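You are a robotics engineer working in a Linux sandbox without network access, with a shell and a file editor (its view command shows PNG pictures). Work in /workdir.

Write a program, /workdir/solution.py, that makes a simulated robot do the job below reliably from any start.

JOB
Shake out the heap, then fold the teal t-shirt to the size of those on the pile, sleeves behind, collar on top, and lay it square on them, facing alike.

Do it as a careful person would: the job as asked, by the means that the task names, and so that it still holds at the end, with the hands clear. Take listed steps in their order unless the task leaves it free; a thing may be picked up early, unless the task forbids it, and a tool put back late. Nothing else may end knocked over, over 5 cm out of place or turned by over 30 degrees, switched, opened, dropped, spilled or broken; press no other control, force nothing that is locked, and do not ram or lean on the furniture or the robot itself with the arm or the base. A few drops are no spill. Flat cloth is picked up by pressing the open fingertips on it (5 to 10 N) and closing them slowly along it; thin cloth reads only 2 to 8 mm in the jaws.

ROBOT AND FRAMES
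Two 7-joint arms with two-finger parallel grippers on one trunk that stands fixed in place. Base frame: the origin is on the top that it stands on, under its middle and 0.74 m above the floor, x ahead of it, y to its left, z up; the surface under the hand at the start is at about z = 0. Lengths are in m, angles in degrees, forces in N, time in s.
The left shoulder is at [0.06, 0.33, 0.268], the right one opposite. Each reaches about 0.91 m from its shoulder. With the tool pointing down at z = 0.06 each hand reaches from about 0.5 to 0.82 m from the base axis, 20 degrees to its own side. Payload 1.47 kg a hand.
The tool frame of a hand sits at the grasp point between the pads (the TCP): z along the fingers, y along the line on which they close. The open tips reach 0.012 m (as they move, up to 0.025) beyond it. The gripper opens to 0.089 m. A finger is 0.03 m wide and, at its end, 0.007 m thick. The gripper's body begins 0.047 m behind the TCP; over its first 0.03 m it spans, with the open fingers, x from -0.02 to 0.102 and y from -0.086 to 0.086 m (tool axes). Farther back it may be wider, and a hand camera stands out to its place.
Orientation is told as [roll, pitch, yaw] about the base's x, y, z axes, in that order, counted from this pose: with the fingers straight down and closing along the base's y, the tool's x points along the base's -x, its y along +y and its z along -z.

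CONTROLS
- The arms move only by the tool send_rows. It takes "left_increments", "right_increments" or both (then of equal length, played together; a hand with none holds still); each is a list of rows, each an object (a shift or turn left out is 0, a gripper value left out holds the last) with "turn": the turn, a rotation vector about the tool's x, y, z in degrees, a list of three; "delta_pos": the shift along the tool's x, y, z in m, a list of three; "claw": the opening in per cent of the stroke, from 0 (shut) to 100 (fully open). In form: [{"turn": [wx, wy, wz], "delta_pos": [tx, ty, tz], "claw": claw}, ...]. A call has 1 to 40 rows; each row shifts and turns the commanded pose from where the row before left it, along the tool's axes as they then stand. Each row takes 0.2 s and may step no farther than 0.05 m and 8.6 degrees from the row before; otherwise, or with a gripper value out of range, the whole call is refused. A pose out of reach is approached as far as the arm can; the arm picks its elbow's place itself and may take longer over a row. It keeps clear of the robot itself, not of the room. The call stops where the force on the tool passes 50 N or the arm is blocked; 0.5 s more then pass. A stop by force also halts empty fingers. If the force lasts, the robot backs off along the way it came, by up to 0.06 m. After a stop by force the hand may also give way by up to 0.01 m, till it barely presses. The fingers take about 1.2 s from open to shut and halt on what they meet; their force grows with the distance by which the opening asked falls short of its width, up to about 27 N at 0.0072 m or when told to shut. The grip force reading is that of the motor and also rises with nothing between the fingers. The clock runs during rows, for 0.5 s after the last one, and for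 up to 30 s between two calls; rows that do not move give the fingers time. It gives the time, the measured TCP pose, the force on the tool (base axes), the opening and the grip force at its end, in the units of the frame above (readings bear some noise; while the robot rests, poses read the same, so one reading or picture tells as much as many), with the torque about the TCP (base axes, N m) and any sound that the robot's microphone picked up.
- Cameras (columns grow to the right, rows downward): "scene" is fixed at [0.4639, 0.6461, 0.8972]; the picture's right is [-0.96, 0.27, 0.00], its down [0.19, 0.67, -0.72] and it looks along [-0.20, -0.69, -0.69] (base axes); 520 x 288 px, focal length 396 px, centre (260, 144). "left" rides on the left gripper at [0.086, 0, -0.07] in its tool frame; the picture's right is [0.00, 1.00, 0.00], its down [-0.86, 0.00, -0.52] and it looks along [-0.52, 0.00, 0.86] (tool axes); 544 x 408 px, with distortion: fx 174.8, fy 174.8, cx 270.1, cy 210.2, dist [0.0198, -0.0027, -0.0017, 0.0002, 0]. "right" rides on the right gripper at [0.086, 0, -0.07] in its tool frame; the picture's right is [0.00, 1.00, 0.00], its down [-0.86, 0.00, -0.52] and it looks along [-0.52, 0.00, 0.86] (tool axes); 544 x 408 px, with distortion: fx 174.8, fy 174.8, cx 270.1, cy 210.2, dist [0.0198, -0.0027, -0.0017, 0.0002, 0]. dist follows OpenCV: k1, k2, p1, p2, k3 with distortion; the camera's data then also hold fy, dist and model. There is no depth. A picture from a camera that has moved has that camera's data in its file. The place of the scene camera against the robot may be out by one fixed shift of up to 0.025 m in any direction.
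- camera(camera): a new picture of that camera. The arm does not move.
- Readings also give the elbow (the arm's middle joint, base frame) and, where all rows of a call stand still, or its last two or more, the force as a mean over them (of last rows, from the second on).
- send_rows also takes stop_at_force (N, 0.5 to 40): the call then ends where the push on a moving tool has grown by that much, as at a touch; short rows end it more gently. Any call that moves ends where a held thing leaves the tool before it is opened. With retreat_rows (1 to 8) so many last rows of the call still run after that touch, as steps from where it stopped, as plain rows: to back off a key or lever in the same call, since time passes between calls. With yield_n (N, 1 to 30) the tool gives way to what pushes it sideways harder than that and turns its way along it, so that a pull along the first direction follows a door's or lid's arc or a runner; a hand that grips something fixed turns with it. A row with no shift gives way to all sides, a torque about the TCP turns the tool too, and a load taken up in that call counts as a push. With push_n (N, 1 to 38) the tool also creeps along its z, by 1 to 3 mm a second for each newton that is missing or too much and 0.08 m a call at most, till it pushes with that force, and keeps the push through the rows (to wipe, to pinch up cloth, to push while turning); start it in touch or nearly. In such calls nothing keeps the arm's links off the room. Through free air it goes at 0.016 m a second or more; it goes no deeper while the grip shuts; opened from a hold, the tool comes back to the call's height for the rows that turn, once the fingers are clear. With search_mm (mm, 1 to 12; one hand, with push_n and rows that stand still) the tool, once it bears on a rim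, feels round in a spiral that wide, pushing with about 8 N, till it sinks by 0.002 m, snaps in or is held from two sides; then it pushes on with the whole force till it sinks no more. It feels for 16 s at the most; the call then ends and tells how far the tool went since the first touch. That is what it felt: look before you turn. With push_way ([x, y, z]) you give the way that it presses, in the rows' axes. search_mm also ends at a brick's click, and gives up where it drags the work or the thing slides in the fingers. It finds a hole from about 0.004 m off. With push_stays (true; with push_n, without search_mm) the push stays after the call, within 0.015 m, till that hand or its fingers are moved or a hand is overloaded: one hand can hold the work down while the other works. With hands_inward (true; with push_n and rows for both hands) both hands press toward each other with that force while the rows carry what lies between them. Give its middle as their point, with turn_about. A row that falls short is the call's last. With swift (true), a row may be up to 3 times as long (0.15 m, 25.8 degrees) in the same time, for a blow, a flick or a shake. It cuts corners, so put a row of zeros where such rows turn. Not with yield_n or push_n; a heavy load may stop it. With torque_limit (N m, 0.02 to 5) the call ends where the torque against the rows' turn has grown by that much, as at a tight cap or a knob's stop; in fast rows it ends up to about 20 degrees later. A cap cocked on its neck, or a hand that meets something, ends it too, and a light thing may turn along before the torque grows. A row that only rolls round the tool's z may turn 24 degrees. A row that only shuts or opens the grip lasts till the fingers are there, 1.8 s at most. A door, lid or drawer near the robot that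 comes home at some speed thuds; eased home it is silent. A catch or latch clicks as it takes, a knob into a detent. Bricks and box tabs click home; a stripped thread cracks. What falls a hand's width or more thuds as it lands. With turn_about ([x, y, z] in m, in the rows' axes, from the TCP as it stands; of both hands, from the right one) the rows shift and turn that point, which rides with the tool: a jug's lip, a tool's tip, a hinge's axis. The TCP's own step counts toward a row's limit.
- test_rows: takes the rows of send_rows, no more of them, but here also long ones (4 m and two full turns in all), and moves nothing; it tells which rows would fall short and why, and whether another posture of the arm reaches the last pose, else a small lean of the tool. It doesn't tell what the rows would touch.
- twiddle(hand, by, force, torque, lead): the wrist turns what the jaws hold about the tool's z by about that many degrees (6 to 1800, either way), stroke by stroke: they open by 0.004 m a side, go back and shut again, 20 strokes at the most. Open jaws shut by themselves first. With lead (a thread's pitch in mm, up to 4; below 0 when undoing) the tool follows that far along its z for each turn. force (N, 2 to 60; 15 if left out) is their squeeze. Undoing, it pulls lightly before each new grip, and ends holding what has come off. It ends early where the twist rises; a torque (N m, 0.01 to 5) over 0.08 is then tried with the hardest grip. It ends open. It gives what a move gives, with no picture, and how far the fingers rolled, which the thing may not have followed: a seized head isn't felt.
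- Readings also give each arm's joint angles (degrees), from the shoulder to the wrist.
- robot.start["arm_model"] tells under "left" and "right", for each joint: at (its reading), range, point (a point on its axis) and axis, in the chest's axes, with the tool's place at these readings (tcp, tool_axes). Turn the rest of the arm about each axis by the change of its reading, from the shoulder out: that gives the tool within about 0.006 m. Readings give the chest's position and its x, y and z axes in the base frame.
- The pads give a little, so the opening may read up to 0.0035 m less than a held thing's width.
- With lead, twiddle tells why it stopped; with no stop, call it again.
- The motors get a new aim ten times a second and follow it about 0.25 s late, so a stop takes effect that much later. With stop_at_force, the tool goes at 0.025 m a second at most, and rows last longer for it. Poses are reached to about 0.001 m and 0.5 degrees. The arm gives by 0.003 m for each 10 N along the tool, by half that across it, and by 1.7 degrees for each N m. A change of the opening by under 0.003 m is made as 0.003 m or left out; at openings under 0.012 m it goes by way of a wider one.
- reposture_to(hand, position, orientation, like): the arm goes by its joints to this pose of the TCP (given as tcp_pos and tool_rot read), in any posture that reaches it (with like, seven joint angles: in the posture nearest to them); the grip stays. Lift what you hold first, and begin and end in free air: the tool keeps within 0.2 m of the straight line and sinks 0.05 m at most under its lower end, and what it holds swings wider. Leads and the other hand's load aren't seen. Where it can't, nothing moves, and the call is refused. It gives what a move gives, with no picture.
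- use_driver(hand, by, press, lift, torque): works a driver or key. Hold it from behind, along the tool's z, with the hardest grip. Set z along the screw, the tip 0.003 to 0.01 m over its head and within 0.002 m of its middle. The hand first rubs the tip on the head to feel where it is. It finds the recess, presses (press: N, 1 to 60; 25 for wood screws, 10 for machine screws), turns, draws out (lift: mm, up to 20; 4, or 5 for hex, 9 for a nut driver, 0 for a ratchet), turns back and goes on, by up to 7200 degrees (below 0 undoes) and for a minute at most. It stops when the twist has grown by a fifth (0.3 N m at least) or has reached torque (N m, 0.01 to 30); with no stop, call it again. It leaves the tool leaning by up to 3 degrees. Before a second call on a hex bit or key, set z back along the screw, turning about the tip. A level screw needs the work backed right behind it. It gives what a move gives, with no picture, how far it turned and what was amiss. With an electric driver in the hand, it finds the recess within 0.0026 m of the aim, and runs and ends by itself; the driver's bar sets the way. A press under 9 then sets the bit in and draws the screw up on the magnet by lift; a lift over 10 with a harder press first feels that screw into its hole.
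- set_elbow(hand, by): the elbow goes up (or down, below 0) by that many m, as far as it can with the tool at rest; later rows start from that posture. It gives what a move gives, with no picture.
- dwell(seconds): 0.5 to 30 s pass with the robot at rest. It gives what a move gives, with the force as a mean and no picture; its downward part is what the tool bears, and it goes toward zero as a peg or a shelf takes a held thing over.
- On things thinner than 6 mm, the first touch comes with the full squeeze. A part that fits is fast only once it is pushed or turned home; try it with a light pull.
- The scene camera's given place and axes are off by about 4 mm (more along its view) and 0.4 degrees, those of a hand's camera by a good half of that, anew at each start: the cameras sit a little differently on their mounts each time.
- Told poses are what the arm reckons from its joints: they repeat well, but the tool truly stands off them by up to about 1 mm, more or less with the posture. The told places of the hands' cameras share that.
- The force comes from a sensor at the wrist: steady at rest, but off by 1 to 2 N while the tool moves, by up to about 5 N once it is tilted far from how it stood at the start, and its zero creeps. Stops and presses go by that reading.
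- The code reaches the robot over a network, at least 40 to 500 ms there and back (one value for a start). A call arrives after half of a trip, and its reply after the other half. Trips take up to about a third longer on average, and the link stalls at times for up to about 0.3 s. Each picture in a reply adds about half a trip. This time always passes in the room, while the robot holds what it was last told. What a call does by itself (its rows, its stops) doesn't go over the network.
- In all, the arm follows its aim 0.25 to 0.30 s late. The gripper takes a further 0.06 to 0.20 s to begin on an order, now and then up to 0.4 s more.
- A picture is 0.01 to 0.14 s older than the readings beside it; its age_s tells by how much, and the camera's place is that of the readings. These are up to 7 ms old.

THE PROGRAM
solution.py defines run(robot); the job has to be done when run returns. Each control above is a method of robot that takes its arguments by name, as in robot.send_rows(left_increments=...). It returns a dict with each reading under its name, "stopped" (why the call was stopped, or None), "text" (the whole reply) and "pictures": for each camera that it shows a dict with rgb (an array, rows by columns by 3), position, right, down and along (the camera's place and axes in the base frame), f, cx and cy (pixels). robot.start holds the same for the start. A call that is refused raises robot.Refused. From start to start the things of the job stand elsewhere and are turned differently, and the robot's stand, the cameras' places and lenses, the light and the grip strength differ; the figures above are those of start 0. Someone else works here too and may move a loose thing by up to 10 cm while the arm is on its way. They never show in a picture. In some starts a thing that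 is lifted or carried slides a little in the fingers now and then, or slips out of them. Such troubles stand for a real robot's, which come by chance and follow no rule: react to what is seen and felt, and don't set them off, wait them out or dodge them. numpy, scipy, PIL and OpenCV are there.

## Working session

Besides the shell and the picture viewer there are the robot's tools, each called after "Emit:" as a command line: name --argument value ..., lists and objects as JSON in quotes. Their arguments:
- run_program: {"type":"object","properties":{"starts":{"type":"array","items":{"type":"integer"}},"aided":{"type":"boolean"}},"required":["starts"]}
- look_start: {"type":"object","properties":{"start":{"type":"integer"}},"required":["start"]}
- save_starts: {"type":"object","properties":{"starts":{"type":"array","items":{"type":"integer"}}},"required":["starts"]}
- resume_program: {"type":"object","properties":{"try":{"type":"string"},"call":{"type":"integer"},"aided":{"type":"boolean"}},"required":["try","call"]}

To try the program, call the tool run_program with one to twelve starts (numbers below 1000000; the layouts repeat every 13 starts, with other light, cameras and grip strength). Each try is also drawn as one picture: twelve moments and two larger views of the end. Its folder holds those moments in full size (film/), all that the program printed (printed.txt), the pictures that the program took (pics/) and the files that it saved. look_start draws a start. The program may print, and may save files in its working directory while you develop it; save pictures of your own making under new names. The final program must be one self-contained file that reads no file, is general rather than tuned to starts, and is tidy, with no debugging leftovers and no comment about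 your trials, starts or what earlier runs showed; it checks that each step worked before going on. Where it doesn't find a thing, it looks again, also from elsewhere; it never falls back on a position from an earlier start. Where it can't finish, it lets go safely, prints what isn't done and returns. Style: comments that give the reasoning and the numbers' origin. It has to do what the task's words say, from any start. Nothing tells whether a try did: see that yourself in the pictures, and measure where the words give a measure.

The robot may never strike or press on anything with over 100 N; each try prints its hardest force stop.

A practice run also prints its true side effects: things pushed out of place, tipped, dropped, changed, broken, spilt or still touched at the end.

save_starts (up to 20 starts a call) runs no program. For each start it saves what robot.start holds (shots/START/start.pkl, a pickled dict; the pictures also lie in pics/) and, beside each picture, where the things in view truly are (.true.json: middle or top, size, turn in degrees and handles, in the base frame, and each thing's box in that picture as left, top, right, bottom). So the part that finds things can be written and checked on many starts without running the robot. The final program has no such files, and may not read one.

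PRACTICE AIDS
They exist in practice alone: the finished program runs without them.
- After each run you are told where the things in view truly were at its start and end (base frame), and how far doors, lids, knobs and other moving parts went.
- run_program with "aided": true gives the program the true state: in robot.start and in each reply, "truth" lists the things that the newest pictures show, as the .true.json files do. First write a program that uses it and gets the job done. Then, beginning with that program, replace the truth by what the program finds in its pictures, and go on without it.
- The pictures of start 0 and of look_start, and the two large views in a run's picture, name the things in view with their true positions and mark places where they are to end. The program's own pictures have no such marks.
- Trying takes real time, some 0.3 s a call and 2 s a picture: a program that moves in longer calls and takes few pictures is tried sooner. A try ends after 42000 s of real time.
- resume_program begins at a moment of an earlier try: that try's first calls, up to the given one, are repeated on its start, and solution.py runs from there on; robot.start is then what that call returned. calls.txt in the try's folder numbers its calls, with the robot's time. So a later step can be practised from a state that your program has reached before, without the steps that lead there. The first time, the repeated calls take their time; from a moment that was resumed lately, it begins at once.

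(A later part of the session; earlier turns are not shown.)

View /workdir/dev/m.png

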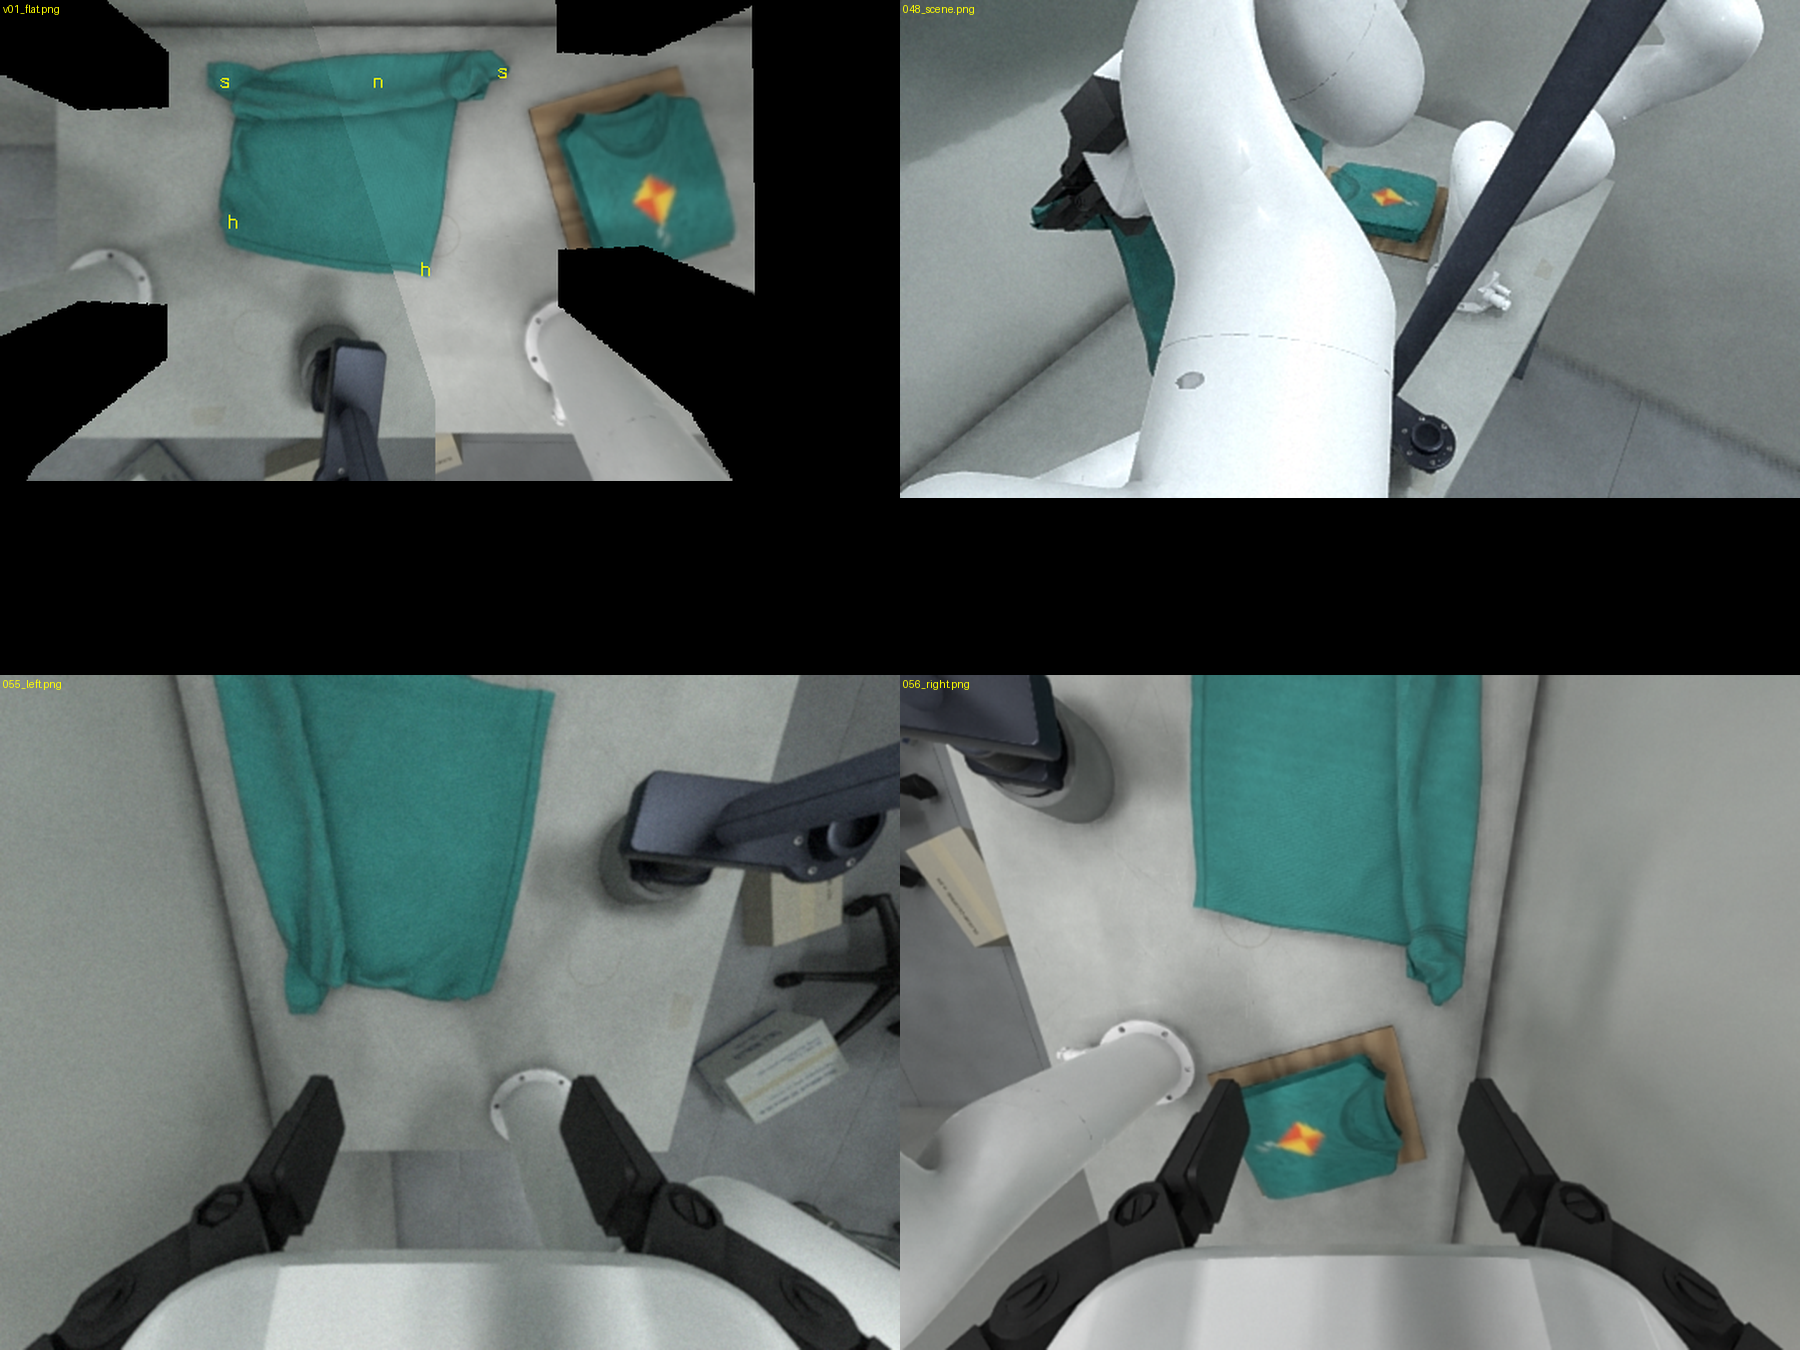

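```bash
cd /workdir; ls; ls dev dev/src; cat dev/build.sh; wc -l dev/src/*.py dev/*.py
```

```text
dev
pics
runs
shots
solution.py
start0
dev:
build.sh
common.py
dbg.py
e1.py
e2.py
e3.py
fake.py
lib0.py
m.png
m_left.png
m_right.png
m_scene.png
mont.py
o0.png
o1.png
o1.py
src
start9.py
t1.py
t2.py
t3.py
t4.py
t5.py
t6.py
t7.py
viz.py

dev/src:
a_geometry.py
b_pictures.py
c_body.py
d_sight.py
#!/bin/bash
# build.sh exp.py : sources + debug + experiment -> solution.py
cd /workdir/dev; cat src/*.py dbg.py "$@" > ../solution.py
  183 dev/src/a_geometry.py
   91 dev/src/b_pictures.py
  186 dev/src/c_body.py
  136 dev/src/d_sight.py
   59 dev/common.py
   51 dev/dbg.py
   22 dev/e1.py
   70 dev/e2.py
   28 dev/e3.py
   45 dev/fake.py
   56 dev/lib0.py
   18 dev/mont.py
   19 dev/o1.py
    2 dev/start9.py
   23 dev/t1.py
   50 dev/t2.py
   25 dev/t3.py
   19 dev/t4.py
   12 dev/t5.py
   16 dev/t6.py
    9 dev/t7.py
   32 dev/viz.py
 1152 total
```

```bash
cd /workdir/dev; cat src/a_geometry.py src/b_pictures.py
```

```text
import numpy as np
import cv2
from scipy import ndimage
from scipy.spatial.transform import Rotation

HANDS = ("left", "right")
OTHER = {"left": "right", "right": "left"}
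TOOL_DOWN = np.diag([-1.0, 1.0, -1.0])   # tool axes at roll = pitch = yaw = 0
STROKE = 0.089                           # the gripper's full opening


class Failure(Exception):
    """A step that did not work; the text says which."""


def unit(v):
    v = np.asarray(v, float)
    return v / max(np.linalg.norm(v), 1e-12)


def heading(v):
    """Direction of a horizontal vector in degrees."""
    return float(np.degrees(np.arctan2(v[1], v[0])))


def direction(degrees):
    return np.array([np.cos(np.radians(degrees)), np.sin(np.radians(degrees))])


def across(v):
    """A horizontal vector turned a quarter turn to the left."""
    return np.array([-v[1], v[0]])


def wrap(degrees):
    return (degrees + 180.0) % 360.0 - 180.0


def pose(xy, z, yaw=0.0, lean=(0.0, 0.0)):
    """A tool pose as six numbers that can be blended linearly.

    yaw turns the tool about its own axis (0: the fingers close along y and the camera is on
    the -x side); lean then swings the fingers from straight down toward that horizontal
    direction, by its length in degrees."""
    return np.array([xy[0], xy[1], z, yaw, lean[0], lean[1]], float)


def pose_axes(poses):
    """Rotation matrices of an array of poses."""
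    p = np.asarray(poses, float).reshape(-1, 6)
    zero = np.zeros(len(p))
    swing = Rotation.from_rotvec(np.stack([p[:, 5], -p[:, 4], zero], 1), degrees=True)
    twist = Rotation.from_rotvec(np.stack([zero, zero, p[:, 3]], 1), degrees=True)
    return ((swing * twist).as_matrix() @ TOOL_DOWN).reshape(np.shape(poses)[:-1] + (3, 3))


def pose_from(position, axes):
    z = axes[:, 2]
    lean = unit(z[:2]) * np.degrees(np.arccos(np.clip(-z[2], -1, 1)))
    swing = Rotation.from_rotvec([lean[1], -lean[0], 0], degrees=True).as_matrix()
    return pose(position, position[2], heading((swing.T @ axes @ TOOL_DOWN)[:, 0]), lean)


def cross(a, b):
    """np.cross over the last axis, without its overhead."""
    return a[..., [1, 2, 0]] * b[..., [2, 0, 1]] - a[..., [2, 0, 1]] * b[..., [1, 2, 0]]


class Arm:
    """Kinematics of one arm, from robot.start["arm_model"], for many postures at once."""

    # Balls that cover the hand: x, y, z in the tool frame and radius, after the gripper's data.
    HAND_BALLS = np.array([[0, 0, -0.150, 0.042], [0, 0, -0.110, 0.042], [0, 0, -0.075, 0.036],
                           [0, 0.054, -0.060, 0.030], [0, -0.054, -0.060, 0.030],
                           [0.086, 0, -0.078, 0.022], [0.055, 0, -0.105, 0.018],
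                           [0, 0, -0.008, 0.020]])
    # Radii for shoulder (3), upper arm (2), elbow (2), forearm (4), wrist (3) and last motor (2).
    LINK_RADII = np.array([0.06, 0.055, 0.055, 0.058, 0.058, 0.062, 0.055, 0.052, 0.05, 0.05, 0.045,
                           0.045, 0.045, 0.048, 0.045, 0.045])
    RADII = np.concatenate([LINK_RADII, HAND_BALLS[:, 3]])
    FIRST_HAND_BALL = len(LINK_RADII)

    def __init__(self, model, chest):
        self.at = np.radians(model["at"])
        self.limits = np.radians(model["range"])
        self.points = np.array(model["point"]) + chest
        self.axes = np.array([unit(a) for a in model["axis"]])
        self.tcp = np.array(model["tcp"]) + chest
        self.tool = Rotation.from_matrix(np.array(model["tool_axes"]).T).as_matrix()
        self.skew = np.array([np.cross(np.eye(3), a) for a in self.axes])
        self.skew2 = self.skew @ self.skew
        self.base = self.points[0, :2]

    def forward(self, q):
        """TCP, tool axes, joint points and joint axes for postures q (n by 7, radians)."""
        turn = (q - self.at)[:, :, None, None]
        spin = np.eye(3) + np.sin(turn) * self.skew + (1 - np.cos(turn)) * self.skew2
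        links = np.empty_like(spin)
        links[:, 0] = spin[:, 0]
        for i in range(1, 7):
            links[:, i] = links[:, i - 1] @ spin[:, i]
        steps = np.diff(np.vstack([self.points, self.tcp]), axis=0)
        chain = self.points[0] + np.cumsum((links @ steps[:, :, None])[..., 0], axis=1)
        points = np.concatenate([np.broadcast_to(self.points[0], (len(q), 1, 3)), chain[:, :6]], 1)
        return chain[:, 6], links[:, 6] @ self.tool, points, (links @ self.axes[:, :, None])[..., 0]

    def follow(self, q, paths):
        """Postures along paths (n by steps by 6) and how far each falls short.

        The robot's controller takes the smallest joint step for each row, so the same is done
        here, by damped least squares."""
        goals = pose_axes(paths)
        q = np.array(np.broadcast_to(q, (len(paths), 7)))
        postures = np.empty(paths.shape[:2] + (7,))
        for k in range(paths.shape[1]):
            for _ in range(2):
                tcp, tool, points, axes = self.forward(q)
                twist = 0.5 * cross(tool.swapaxes(1, 2), goals[:, k].swapaxes(1, 2)).sum(1)
                error = np.concatenate([paths[:, k, :3] - tcp, twist], 1)
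                jac = np.concatenate([cross(axes, tcp[:, None] - points), axes], 2)
                gram = jac.swapaxes(1, 2) @ jac + 1e-4 * np.eye(6)
                q = q + np.clip((jac @ np.linalg.solve(gram, error[..., None]))[..., 0], -0.5, 0.5)
            postures[:, k] = q
        tcp = self.forward(postures.reshape(-1, 7))[0].reshape(paths.shape[:2] + (3,))
        return postures, np.linalg.norm(tcp - paths[..., :3], axis=2)

    def balls(self, q):
        """Centres of the balls (radii: RADII) that cover the arm in postures q (... by 7)."""
        tcp, tool, p, axes = self.forward(np.reshape(q, (-1, 7)))
        # The forearm lies on the fifth joint's axis, which passes beside the elbow.
        root = p[:, 4] + axes[:, 4] * ((p[:, 3] - p[:, 4]) * axes[:, 4]).sum(1, keepdims=True)
        upper, fore = p[:, 2] - p[:, 1], p[:, 4] - root
        # The housings of shoulder, elbow and wrist bulge along their joints' axes, to mirrored
        # sides on the two arms (whose first axes point up and down).
        side = axes * self.axes[0, 2]
        links = [p[:, 1], p[:, 1] + 0.06 * side[:, 1], p[:, 1] + 0.28 * upper + 0.05 * side[:, 1],
                 p[:, 1] + 0.5 * upper, p[:, 1] + 0.78 * upper - 0.02 * side[:, 3],
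                 p[:, 3], p[:, 3] - 0.055 * side[:, 3]]
        links += [root + fore * t for t in (0.12, 0.35, 0.56, 0.78)]
        links += [root + 0.76 * fore - 0.055 * side[:, 5], p[:, 4] - 0.062 * side[:, 5], p[:, 4]]
        links += [tcp - tool[:, :, 2] * back for back in (0.255, 0.20)]
        hand = tcp[:, None] + self.HAND_BALLS[:, :3] @ tool.swapaxes(1, 2)
        return np.concatenate([np.stack(links, 1), hand], 1).reshape(np.shape(q)[:-1] + (-1, 3))


class Room:
    """The table and what limits the arms around it.

    Table coordinates are (depth, run): the distance from the back edge and from the left end.
    The sizes were measured in the cameras' pictures; where the table stands is found anew."""

    LENGTH, DEPTH = 1.19, 0.60
    SHELF_DEPTH, SHELF_HEIGHT = 0.26, 0.64
    # The post between the arms: its foot, its bracket and the rod that leans backward.
    POST = np.array([[0, 0, 0.03, 0.055], [0.04, 0, 0.12, 0.04], [-0.03, 0, 0.12, 0.05]]
                    + [[0.026 - 0.252 * z, 0, z, 0.03] for z in np.arange(0.18, 0.9, 0.06)])

    def __init__(self, corner, angle):
        self.corner = np.asarray(corner, float)      # back left corner
        self.angle = angle
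        self.ahead = direction(angle)                # toward the wall
        self.left = across(self.ahead)

    def place(self, depth, run):
        return self.corner - depth * self.ahead - run * self.left

    def depth(self, points):
        return (self.corner - np.asarray(points)[..., :2]) @ self.ahead

    def run(self, points):
        return (self.corner - np.asarray(points)[..., :2]) @ self.left

    def clearance(self, balls):
        """Least distance of an arm's balls from walls, shelf, post and table top."""
        depth, z = self.depth(balls), balls[..., 2]
        # The shelf's brackets slope down to 0.04 m below it at the wall.
        out, below = depth - self.SHELF_DEPTH, self.SHELF_HEIGHT - z - np.maximum(0.04 - 0.27 * depth, 0)
        shelf = np.where((out > 0) & (below > 0), np.hypot(out, below), np.maximum(out, below))
        post = (np.linalg.norm(balls[..., None, :] - self.POST[:, :3], axis=-1) - self.POST[:, 3]).min(-1)
        gap = np.minimum.reduce([depth, self.LENGTH + 0.01 - self.run(balls), shelf, post]) - Arm.RADII
        # The fingers (the last ball) are meant to touch the table.
        gap[..., :-1] = np.minimum(gap[..., :-1], z[..., :-1] - Arm.RADII[:-1] + 0.01)
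        return gap[..., 1:].min(-1)


# ---------------------------------------------------------------- pictures

def project(picture, points):
    """Pixel columns and rows of points (base frame), and which of them lie in the picture."""
    rel = (points - picture["position"]).astype(np.float32)
    axes = np.array([picture["right"], picture["down"], picture["along"]], np.float32)
    x, y, z = np.moveaxis(rel @ axes.T, -1, 0)
    ahead = z > 0.02
    x, y = x / np.maximum(z, 0.02), y / np.maximum(z, 0.02)
    # Far outside the picture the distortion polynomial would fold back, so r2 is capped.
    r2 = np.minimum(x * x + y * y, 5)
    if picture.get("dist") is not None:
        k1, k2, p1, p2, k3 = (float(k) for k in picture["dist"])
        scale = 1 + r2 * (k1 + r2 * (k2 + r2 * k3))
        x, y = (x * scale + 2 * p1 * x * y + p2 * (r2 + 2 * x * x),
                y * scale + 2 * p2 * x * y + p1 * (r2 + 2 * y * y))
    u = picture["f"] * x + picture["cx"]
    v = picture.get("fy", picture["f"]) * y + picture["cy"]
    rows, cols = picture["rgb"].shape[:2]
    return u, v, ahead & (u >= 0) & (u <= cols - 1) & (v >= 0) & (v <= rows - 1)


def own_gripper(picture):
    """The pixels of a hand camera's picture that its own open gripper covers, generously."""
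    mask = np.zeros(picture["rgb"].shape[:2], np.uint8)
    # Outline of the right half, in focal lengths from the picture's centre.
    half = np.array([[0, 0.66], [0.44, 0.66], [0.32, 0.38], [0.36, 0.11], [0.56, 0.11],
                     [0.84, 0.50], [1.7, 1.0], [1.7, 1.5], [0, 1.5]])
    for side in (1, -1):
        outline = half * [side, 1] * picture["f"] + [picture["cx"], picture["cy"]]
        cv2.fillPoly(mask, [outline.astype(np.int32)], 1)
    return mask > 0


def sample(picture, image, points, hidden=None):
    """The values of image (same size as the picture) at points, and where they are valid."""
    u, v, seen = project(picture, points)
    u, v = u.astype(np.float32), v.astype(np.float32)
    if hidden is not None:
        seen &= cv2.remap(hidden.astype(np.uint8), u, v, cv2.INTER_NEAREST) == 0
    return cv2.remap(image, u, v, cv2.INTER_LINEAR), seen


def find_room(pictures):
    """The table's place from hand cameras' pictures: the dark joint between top and wall gives
    its back edge, and the steps in brightness at its two ends give the rest."""
    views = []
    for p in pictures:
        grey = cv2.GaussianBlur(p["rgb"].astype(np.float32).mean(2), (0, 0), 1.0)
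        views.append((p, np.log(grey + 5), own_gripper(p) | (saturation(p["rgb"]) > 0.3)))

    def levels(angle, aheads, lefts):
        a, b = np.meshgrid(aheads, lefts, indexing="ij")
        xy = a[..., None] * direction(angle) + b[..., None] * across(direction(angle))
        points = np.dstack([xy, np.zeros_like(a)])
        return [sample(p, grey, points, hidden) for p, grey, hidden in views]

    def joint(angle, aheads):
        total, count = 0, 0
        for grey, seen in levels(angle, aheads, np.arange(-0.9, 0.9, 0.02)):
            ridge = np.minimum(grey[:-10], grey[10:]) - grey[5:-5]
            ok = seen[:-10] & seen[10:] & seen[5:-5]
            total, count = total + (np.clip(ridge, 0, 0.3) * ok).sum(1), count + ok.sum(1)
        score = total / (count + 10)
        return score.max(), angle, aheads[5 + score.argmax()]

    aheads = np.arange(0.3, 0.8, 0.004)
    _, angle, _ = max(joint(a, aheads) for a in np.arange(-25, 25.1, 1.5))
    strength, angle, back = max(joint(a, aheads) for a in angle + np.arange(-1, 1.01, 0.25))
    if strength < 0.03:
        raise Failure("the table's back edge was not found")

    lefts = np.arange(-1.3, 1.3, 0.005)
    steps = np.zeros(len(lefts))
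    for grey, seen in levels(angle, back - np.arange(0.02, 0.32, 0.01), lefts):
        ok = seen[:, 4:] & seen[:, :-4]
        step = (np.minimum(np.abs(grey[:, 4:] - grey[:, :-4]), 0.15) * ok).sum(0) / (ok.sum(0) + 5)
        steps[2:-2] = np.maximum(steps[2:-2], step)
    span = int(round(Room.LENGTH / 0.005))
    both = ndimage.gaussian_filter1d(steps[span:] + steps[:-span], 1.5)
    # Both arms stand on the table, 0.33 m to either side.
    both[(lefts[span:] < 0.3) | (lefts[:-span] > -0.3)] = 0
    end = lefts[span + both.argmax()]
    return Room(back * direction(angle) + end * across(direction(angle)), angle)


def saturation(rgb):
    rgb = cv2.blur(rgb, (3, 3)).astype(np.float32)
    return (rgb.max(2) - rgb.min(2)) / (rgb.max(2) + 10)
```

```bash
cd /workdir/dev; cat src/c_body.py src/d_sight.py
```

```text
# ---------------------------------------------------------------- moving the arms

def tip_reach(opening):
    """How far the fingertips stand beyond the TCP: they swing on links 0.055 m long, from
    0.012 m when open to 0.025 m when nearly shut."""
    return np.sqrt(0.055 ** 2 - (opening / 2 - 0.009) ** 2) - 0.030


def subdivide(waypoints, step, turn):
    """Poses along waypoints (... by m by 6), at most step m and turn degrees apart.

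    All leading entries share the number of poses, so that two hands stay in time. Also gives
    the index of the pose at which each waypoint after the first is reached."""
    legs = np.diff(waypoints, axis=-2)
    need = np.maximum(np.linalg.norm(legs[..., :3], axis=-1) / step,
                      (np.abs(legs[..., 3]) + np.linalg.norm(legs[..., 4:], axis=-1)) / turn)
    counts = np.maximum(1, np.ceil(need.reshape(-1, need.shape[-1]).max(0) - 1e-6)).astype(int)
    parts = [waypoints[..., i, None, :] + legs[..., i, None, :] * (np.arange(1, n + 1) / n)[:, None]
             for i, n in enumerate(counts)]
    return np.concatenate(parts, axis=-2), np.cumsum(counts) - 1


def nearest(balls_a, balls_b):
    """Least gap between two arms' balls; leading axes broadcast."""
    gaps = np.linalg.norm(balls_a[..., :, None, :] - balls_b[..., None, :, :], axis=-1)
    return (gaps - Arm.RADII[:, None] - Arm.RADII).min((-1, -2))


class Body:
    """The two arms: absolute poses, routes that are checked against the room, and pictures."""

    WANTED_MARGIN = 0.02     # more clearance than this earns a route nothing
    LEAST_MARGIN = -0.002    # the balls are a little larger than the links

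    def __init__(self, robot):
        self.robot = robot
        self.reading = dict(robot.start)
        chest = np.array(robot.start["chest position"])
        self.arms = {h: Arm(robot.start["arm_model"][h], chest) for h in HANDS}
        self.aim = {h: self.measured(h) for h in HANDS}
        self.room = None

    def measured(self, hand):
        axes = Rotation.from_euler("xyz", self.reading[hand + "_tool_rot"], degrees=True).as_matrix()
        return pose_from(self.reading[hand + "_tcp_pos"], axes @ TOOL_DOWN)

    def joints(self, hand):
        return np.radians(self.reading[hand + "_joint angles"])

    def balls(self, hand):
        return self.arms[hand].balls(self.joints(hand))

    def gap(self, hand):
        return self.reading[hand + "_finger_gap"]

    def force(self, hand):
        return np.array(self.reading[hand + "_wrist_force"])

    def picture(self, camera):
        return self.robot.camera(camera=camera)["pictures"][camera]

    # ---- checking routes

    def margins(self, hand, paths):
        """For paths (n by steps by 6): the room each leaves at each step, and the arm's balls.

        Nearness to a joint's limit (1 degree counts as 2 mm) and poses out of reach count as
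        lack of room, too."""
        arm = self.arms[hand]
        q, short = arm.follow(self.joints(hand), paths)
        balls = arm.balls(q)
        spare = np.degrees(np.minimum(q - arm.limits[:, 0], arm.limits[:, 1] - q))
        spare[..., 3] = np.minimum(spare[..., 3], np.degrees(q[..., 3]) - 30)   # a stretched elbow
        own = balls[..., Arm.FIRST_HAND_BALL - 3:, :]
        column = np.hypot(np.linalg.norm(own[..., :2] - arm.base, axis=-1),
                          np.maximum(own[..., 2] - 0.30, 0)) - 0.07 - Arm.RADII[Arm.FIRST_HAND_BALL - 3:]
        other = np.hypot(np.linalg.norm(balls[..., :2] - self.arms[OTHER[hand]].base, axis=-1),
                         np.maximum(balls[..., 2] - 0.30, 0)) - 0.065 - Arm.RADII
        margin = np.minimum.reduce([self.room.clearance(balls), 0.002 * (spare.min(-1) - 4),
                                    column.min(-1), other.min(-1), 0.03 - 10 * short])
        return margin, balls

    def choose(self, routes, costs=None, check_idle=True):
        """The best of several routes for one hand, or the best pair for two.

        routes maps a hand to an array (n by m by 6) of waypoints, costs to their drawbacks, in
        seconds. Returns the index of each hand's route and the least margin on the way."""
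        hands = list(routes)
        full = [np.concatenate([np.broadcast_to(self.aim[h], (len(routes[h]), 1, 6)), routes[h]], 1)
                for h in hands]
        paths = np.split(subdivide(np.concatenate(full), 0.06, 20)[0], [len(full[0])])
        # A hand in a tight spot may leave it: the shortfall is forgiven at first, unless it grows.
        fade = np.clip(1.3 - 0.3 * np.arange(paths[0].shape[1]), 0, 1)
        kept = []
        for h, way, path in zip(hands, full, paths):
            margin, balls = self.margins(h, path)
            now = self.margins(h, self.aim[h][None, None])[0][0, 0]
            margin = (margin + max(0, self.WANTED_MARGIN - now) * fade * (margin > now - 0.001)).min(1)
            legs = np.diff(way, axis=1)
            cost = np.maximum(np.linalg.norm(legs[..., :3], axis=2) / 0.4,
                              np.linalg.norm(legs[..., 3:], axis=2) / 80).sum(1)
            cost = cost + (costs[h] if costs else 0)
            best = np.argsort(cost + self.penalty(margin))[:14 if len(hands) == 2 else 40]
            kept.append((best, margin[best], cost[best], balls[best]))
        forgiven = max(0, self.WANTED_MARGIN - nearest(self.balls("left"), self.balls("right"))) * fade
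        if len(hands) == 1:
            best, margin, cost, balls = kept[0]
            if check_idle:
                margin = np.minimum(margin, (nearest(balls, self.balls(OTHER[hands[0]])) + forgiven).min(1))
            i = np.argmin(cost + self.penalty(margin))
            return {hands[0]: best[i]}, margin[i]
        (best_a, margin_a, cost_a, balls_a), (best_b, margin_b, cost_b, balls_b) = kept
        between = np.array([(nearest(a, balls_b) + forgiven).min(1) for a in balls_a])
        total = (cost_a + self.penalty(margin_a))[:, None] + cost_b + self.penalty(margin_b)
        i, j = np.unravel_index(np.argmin(total + self.penalty(between)), total.shape)
        return {hands[0]: best_a[i], hands[1]: best_b[j]}, min(margin_a[i], margin_b[j], between[i, j])

    def penalty(self, margin):
        return (100 * np.maximum(0, self.WANTED_MARGIN - margin)
                + (margin < self.LEAST_MARGIN) * (100 - 1000 * margin))

    def plan(self, routes, costs=None, what="a move"):
        """As choose, but gives the waypoints, and fails where even the best has no room."""
        routes = {h: np.asarray(r, float) for h, r in routes.items()}
        picks, margin = self.choose(routes, costs)
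        if margin < self.LEAST_MARGIN:
            raise Failure(f"the arms have no room for {what} ({margin:.3f} m)")
        return {h: routes[h][i] for h, i in picks.items()}

    # ---- sending rows

    def send(self, paths, openings=None, **options):
        """Plays poses, one a row. openings maps a hand to one opening in m, or one for each row."""
        count = len(next(iter(paths.values())))
        for first in range(0, count, 40):
            rows = {}
            for hand, path in paths.items():
                poses = np.vstack([self.aim[hand], path[first:first + 40]])
                back = pose_axes(poses).swapaxes(1, 2)
                shifts = (back[:-1] @ np.diff(poses[:, :3], axis=0)[..., None])[..., 0]
                turns = Rotation.from_matrix(back[:-1] @ back[1:].swapaxes(1, 2)).as_rotvec(degrees=True)
                rows[hand] = [{"delta_pos": s.tolist(), "turn": t.tolist()} for s, t in zip(shifts, turns)]
                if openings and hand in openings:
                    for row, opening in zip(rows[hand], np.broadcast_to(openings[hand], count)[first:]):
                        row["claw"] = float(np.clip(100 * opening / STROKE, 0, 100))
                self.aim[hand] = poses[-1]
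            reply = self.robot.send_rows(**{h + "_increments": r for h, r in rows.items()}, **options)
            self.reading.update(reply)
            for hand in paths:
                now = self.measured(hand)
                now[3] = self.aim[hand][3] + wrap(now[3] - self.aim[hand][3])
                # Under load the arm gives way, so there the pose asked for is the better guess.
                loaded = np.linalg.norm(self.force(hand)) > 3 and np.linalg.norm((now - self.aim[hand])[:3]) < 0.01
                if reply["stopped"] or "push_n" in options or not loaded:
                    self.aim[hand] = now
            if reply["stopped"]:
                return reply["stopped"]
        return None

    def move(self, routes, openings=None, speed=0.22, rest=0, **options):
        """Goes through waypoints at speed (m/s), then stands still for rest rows."""
        hands = list(routes)
        ways = np.array([np.vstack([self.aim[h], routes[h]]) for h in hands])
        swift = speed > 0.245
        # A row lasts 0.2 s, and may turn by 8.6 degrees (a swift one by 25.8).
        paths = subdivide(ways, speed * 0.2, 20 if swift else 8.2)[0]
        if swift:
            # Half steps at both ends, so that the hand sets off and arrives gently.
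            first, last = (ways[:, :1] + paths[:, :1]) / 2, paths[:, -1:]
            before = paths[:, -2:-1] if paths.shape[1] > 1 else first
            paths = np.concatenate([first, paths[:, :-1], (before + last) / 2, last], 1)
            options["swift"] = True
        paths = np.concatenate([paths] + [paths[:, -1:]] * rest, 1)
        return self.send(dict(zip(hands, paths)), openings, **options)

    def go(self, routes, openings=None, **options):
        """As move, for moves that nothing should stop."""
        stopped = self.move(routes, openings, **options)
        if stopped:
            raise Failure(stopped)

    def grip(self, openings, rows=1):
        """Only opens or shuts; such a row lasts till the fingers are there."""
        self.send({h: np.tile(self.aim[h], (rows, 1)) for h in openings}, openings)


# ---------------------------------------------------------------- seeing the table from above

CELL = 0.002                                # the size of a cell of the top view, about one pixel
CAMERA_PLACE = np.array([0.086, 0, -0.07])  # a hand camera in the tool frame, and its axes
CAMERA_AXES = np.array([[0, 1, 0], [-0.856, 0, -0.517], [-0.517, 0, 0.856]])


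def tealness(rgb):
    """Green over red: about 0.7 on the shirts, in light and shade, and under 0.2 on all else."""
    rgb = cv2.GaussianBlur(rgb, (0, 0), 0.7).astype(np.float32)
    return (rgb[..., 1] - rgb[..., 0]) / (rgb[..., 1] + 8)


def warmth(rgb):
    """Red over blue: about 0.8 on the print, 0.45 on the wooden board, near 0 on the table."""
    rgb = cv2.GaussianBlur(rgb, (0, 0), 0.7).astype(np.float32)
    return (rgb[..., 0] - rgb[..., 2]) / (rgb[..., 0] + 8)


def covered_by_arms(picture, balls, radii):
    mask = np.zeros(picture["rgb"].shape[:2], np.uint8)
    ring = np.stack([np.cos(np.arange(12) * np.pi / 6), np.sin(np.arange(12) * np.pi / 6)], 1)
    for centre, radius in zip(balls, radii):
        ray = centre - picture["position"]
        if ray @ picture["along"] < 0.2 * np.linalg.norm(ray):
            continue
        side = unit(np.cross(ray, picture["down"]))
        u, v, _ = project(picture, centre + radius * ring @ [side, unit(np.cross(ray, side))])
        outline = np.clip(np.stack([u, v], 1), -2000, 2000).astype(np.int32)
        cv2.fillPoly(mask, [cv2.convexHull(outline)], 1)
    return mask > 0


class TopView:
    """Pictures laid onto a level plane. Rows run away from the wall, columns to the right."""

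    def __init__(self, room, shots, height=0.004):
        self.room = room
        self.shots = shots
        self.origin = np.array([-0.03, -0.08])     # depth and run of the first cell
        depth, run = np.meshgrid(np.arange(-0.03, room.DEPTH + 0.06, CELL),
                                 np.arange(-0.08, room.LENGTH + 0.02, CELL), indexing="ij")
        self.xy = room.place(depth[..., None], run[..., None])
        points = np.dstack([self.xy, np.full(depth.shape, height)])
        self.rgb = np.zeros(depth.shape + (3,), np.uint8)
        self.teal = np.zeros(depth.shape, np.float32)
        self.warm = np.zeros(depth.shape, np.float32)
        self.least_teal = np.full(depth.shape, 9, np.float32)
        best = np.zeros(depth.shape)
        for picture, hidden in shots:
            rgb, seen = sample(picture, picture["rgb"], points, hidden)
            teal = tealness(rgb)
            # Each cell is taken from the picture that looks down on it most steeply.
            rays = picture["position"] - points
            steep = seen * rays[..., 2] / np.linalg.norm(rays, axis=2)
            use = steep > best
            best = np.maximum(best, steep)
            self.rgb[use], self.teal[use], self.warm[use] = rgb[use], teal[use], warmth(rgb)[use]
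            self.least_teal[seen] = np.minimum(self.least_teal, np.maximum(teal, warmth(rgb) - 0.2))[seen]
        self.seen = best > 0
        self.least_teal[~self.seen] = 0

    def cell(self, xy):
        """Row and column (not rounded) of base frame points."""
        return (np.stack([self.room.depth(xy), self.room.run(xy)], -1) - self.origin) / CELL

    def at(self, image, xy):
        rc = np.rint(self.cell(xy)).astype(int)
        return image[np.clip(rc[..., 0], 0, image.shape[0] - 1), np.clip(rc[..., 1], 0, image.shape[1] - 1)]


def largest_part(mask):
    labels, count = ndimage.label(mask)
    if not count:
        return mask
    return labels == 1 + np.argmax(np.bincount(labels.ravel())[1:])


class Eyes:
    """Takes the hand cameras to where they see a stretch of the table."""

    def __init__(self, body):
        self.body = body
        self.lens = {h: body.robot.start["pictures"][h] for h in HANDS}
        self.blind = {h: own_gripper(self.lens[h]) for h in HANDS}

    def shot(self, hand):
        """A picture, and the pixels in it that the robot itself covers."""
        picture = self.body.picture(hand)
        own = Arm.FIRST_HAND_BALL - 3
        balls = np.vstack([self.body.balls(OTHER[hand]), self.body.balls(hand)[:own]])
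        radii = np.concatenate([Arm.RADII, Arm.RADII[:own]]) + 0.005
        return picture, self.blind[hand] | covered_by_arms(picture, balls, radii)

    def viewpoints(self, hand, points, centres, heights=(0.30, 0.37)):
        """Routes to poses with the camera over one of centres, and what each misses of points."""
        aim = self.body.aim[hand]
        goals = np.array([pose(c, z, yaw, -tilt * direction(yaw))
                          for c in centres for z in heights for tilt in (0, 14, 28)
                          for yaw in self.body.room.angle + np.arange(-180, 180, 45)])
        axes = pose_axes(goals)
        cameras = goals[:, :3].copy()
        goals[:, :3] -= axes @ CAMERA_PLACE
        targets = np.column_stack([points, np.zeros(len(points))])
        costs = []
        for camera, tool in zip(cameras, axes):
            right, down, along = CAMERA_AXES @ tool.T
            u, v, seen = project({**self.lens[hand], "position": camera, "right": right,
                                  "down": down, "along": along}, targets)
            seen[seen] = ~self.blind[hand][v[seen].astype(int), u[seen].astype(int)]
            slant = np.linalg.norm(targets[:, :2] - camera[:2], axis=1) / camera[2]
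            costs.append(25 * (1 - seen.mean()) + 3 * slant.mean())
        order = np.argsort(costs)[:70]
        routes, route_costs = [], []
        for goal, cost in zip(goals[order], np.array(costs)[order]):
            for yaw in yaws_near(goal[3], aim[3], 360):
                routes.append(over_the_top(aim, pose(goal, goal[2], yaw, goal[4:])))
                route_costs.append(cost)
        return np.array(routes), np.array(route_costs)


def yaws_near(yaw, now, period):
    """The yaws that equal yaw but for whole periods, within 300 degrees of now."""
    first = now + (yaw - now) % period - 360
    return [y for y in first + np.arange(0, 720, period) if abs(y - now) <= 300]


def over_the_top(start, goal, clear=0.11):
    """Waypoints from start to goal that keep the TCP at least clear above the table between."""
    up = start.copy()
    up[2] = max(start[2], clear)
    above = goal.copy()
    above[2] = max(goal[2], clear)
    return [up, above, goal]
```

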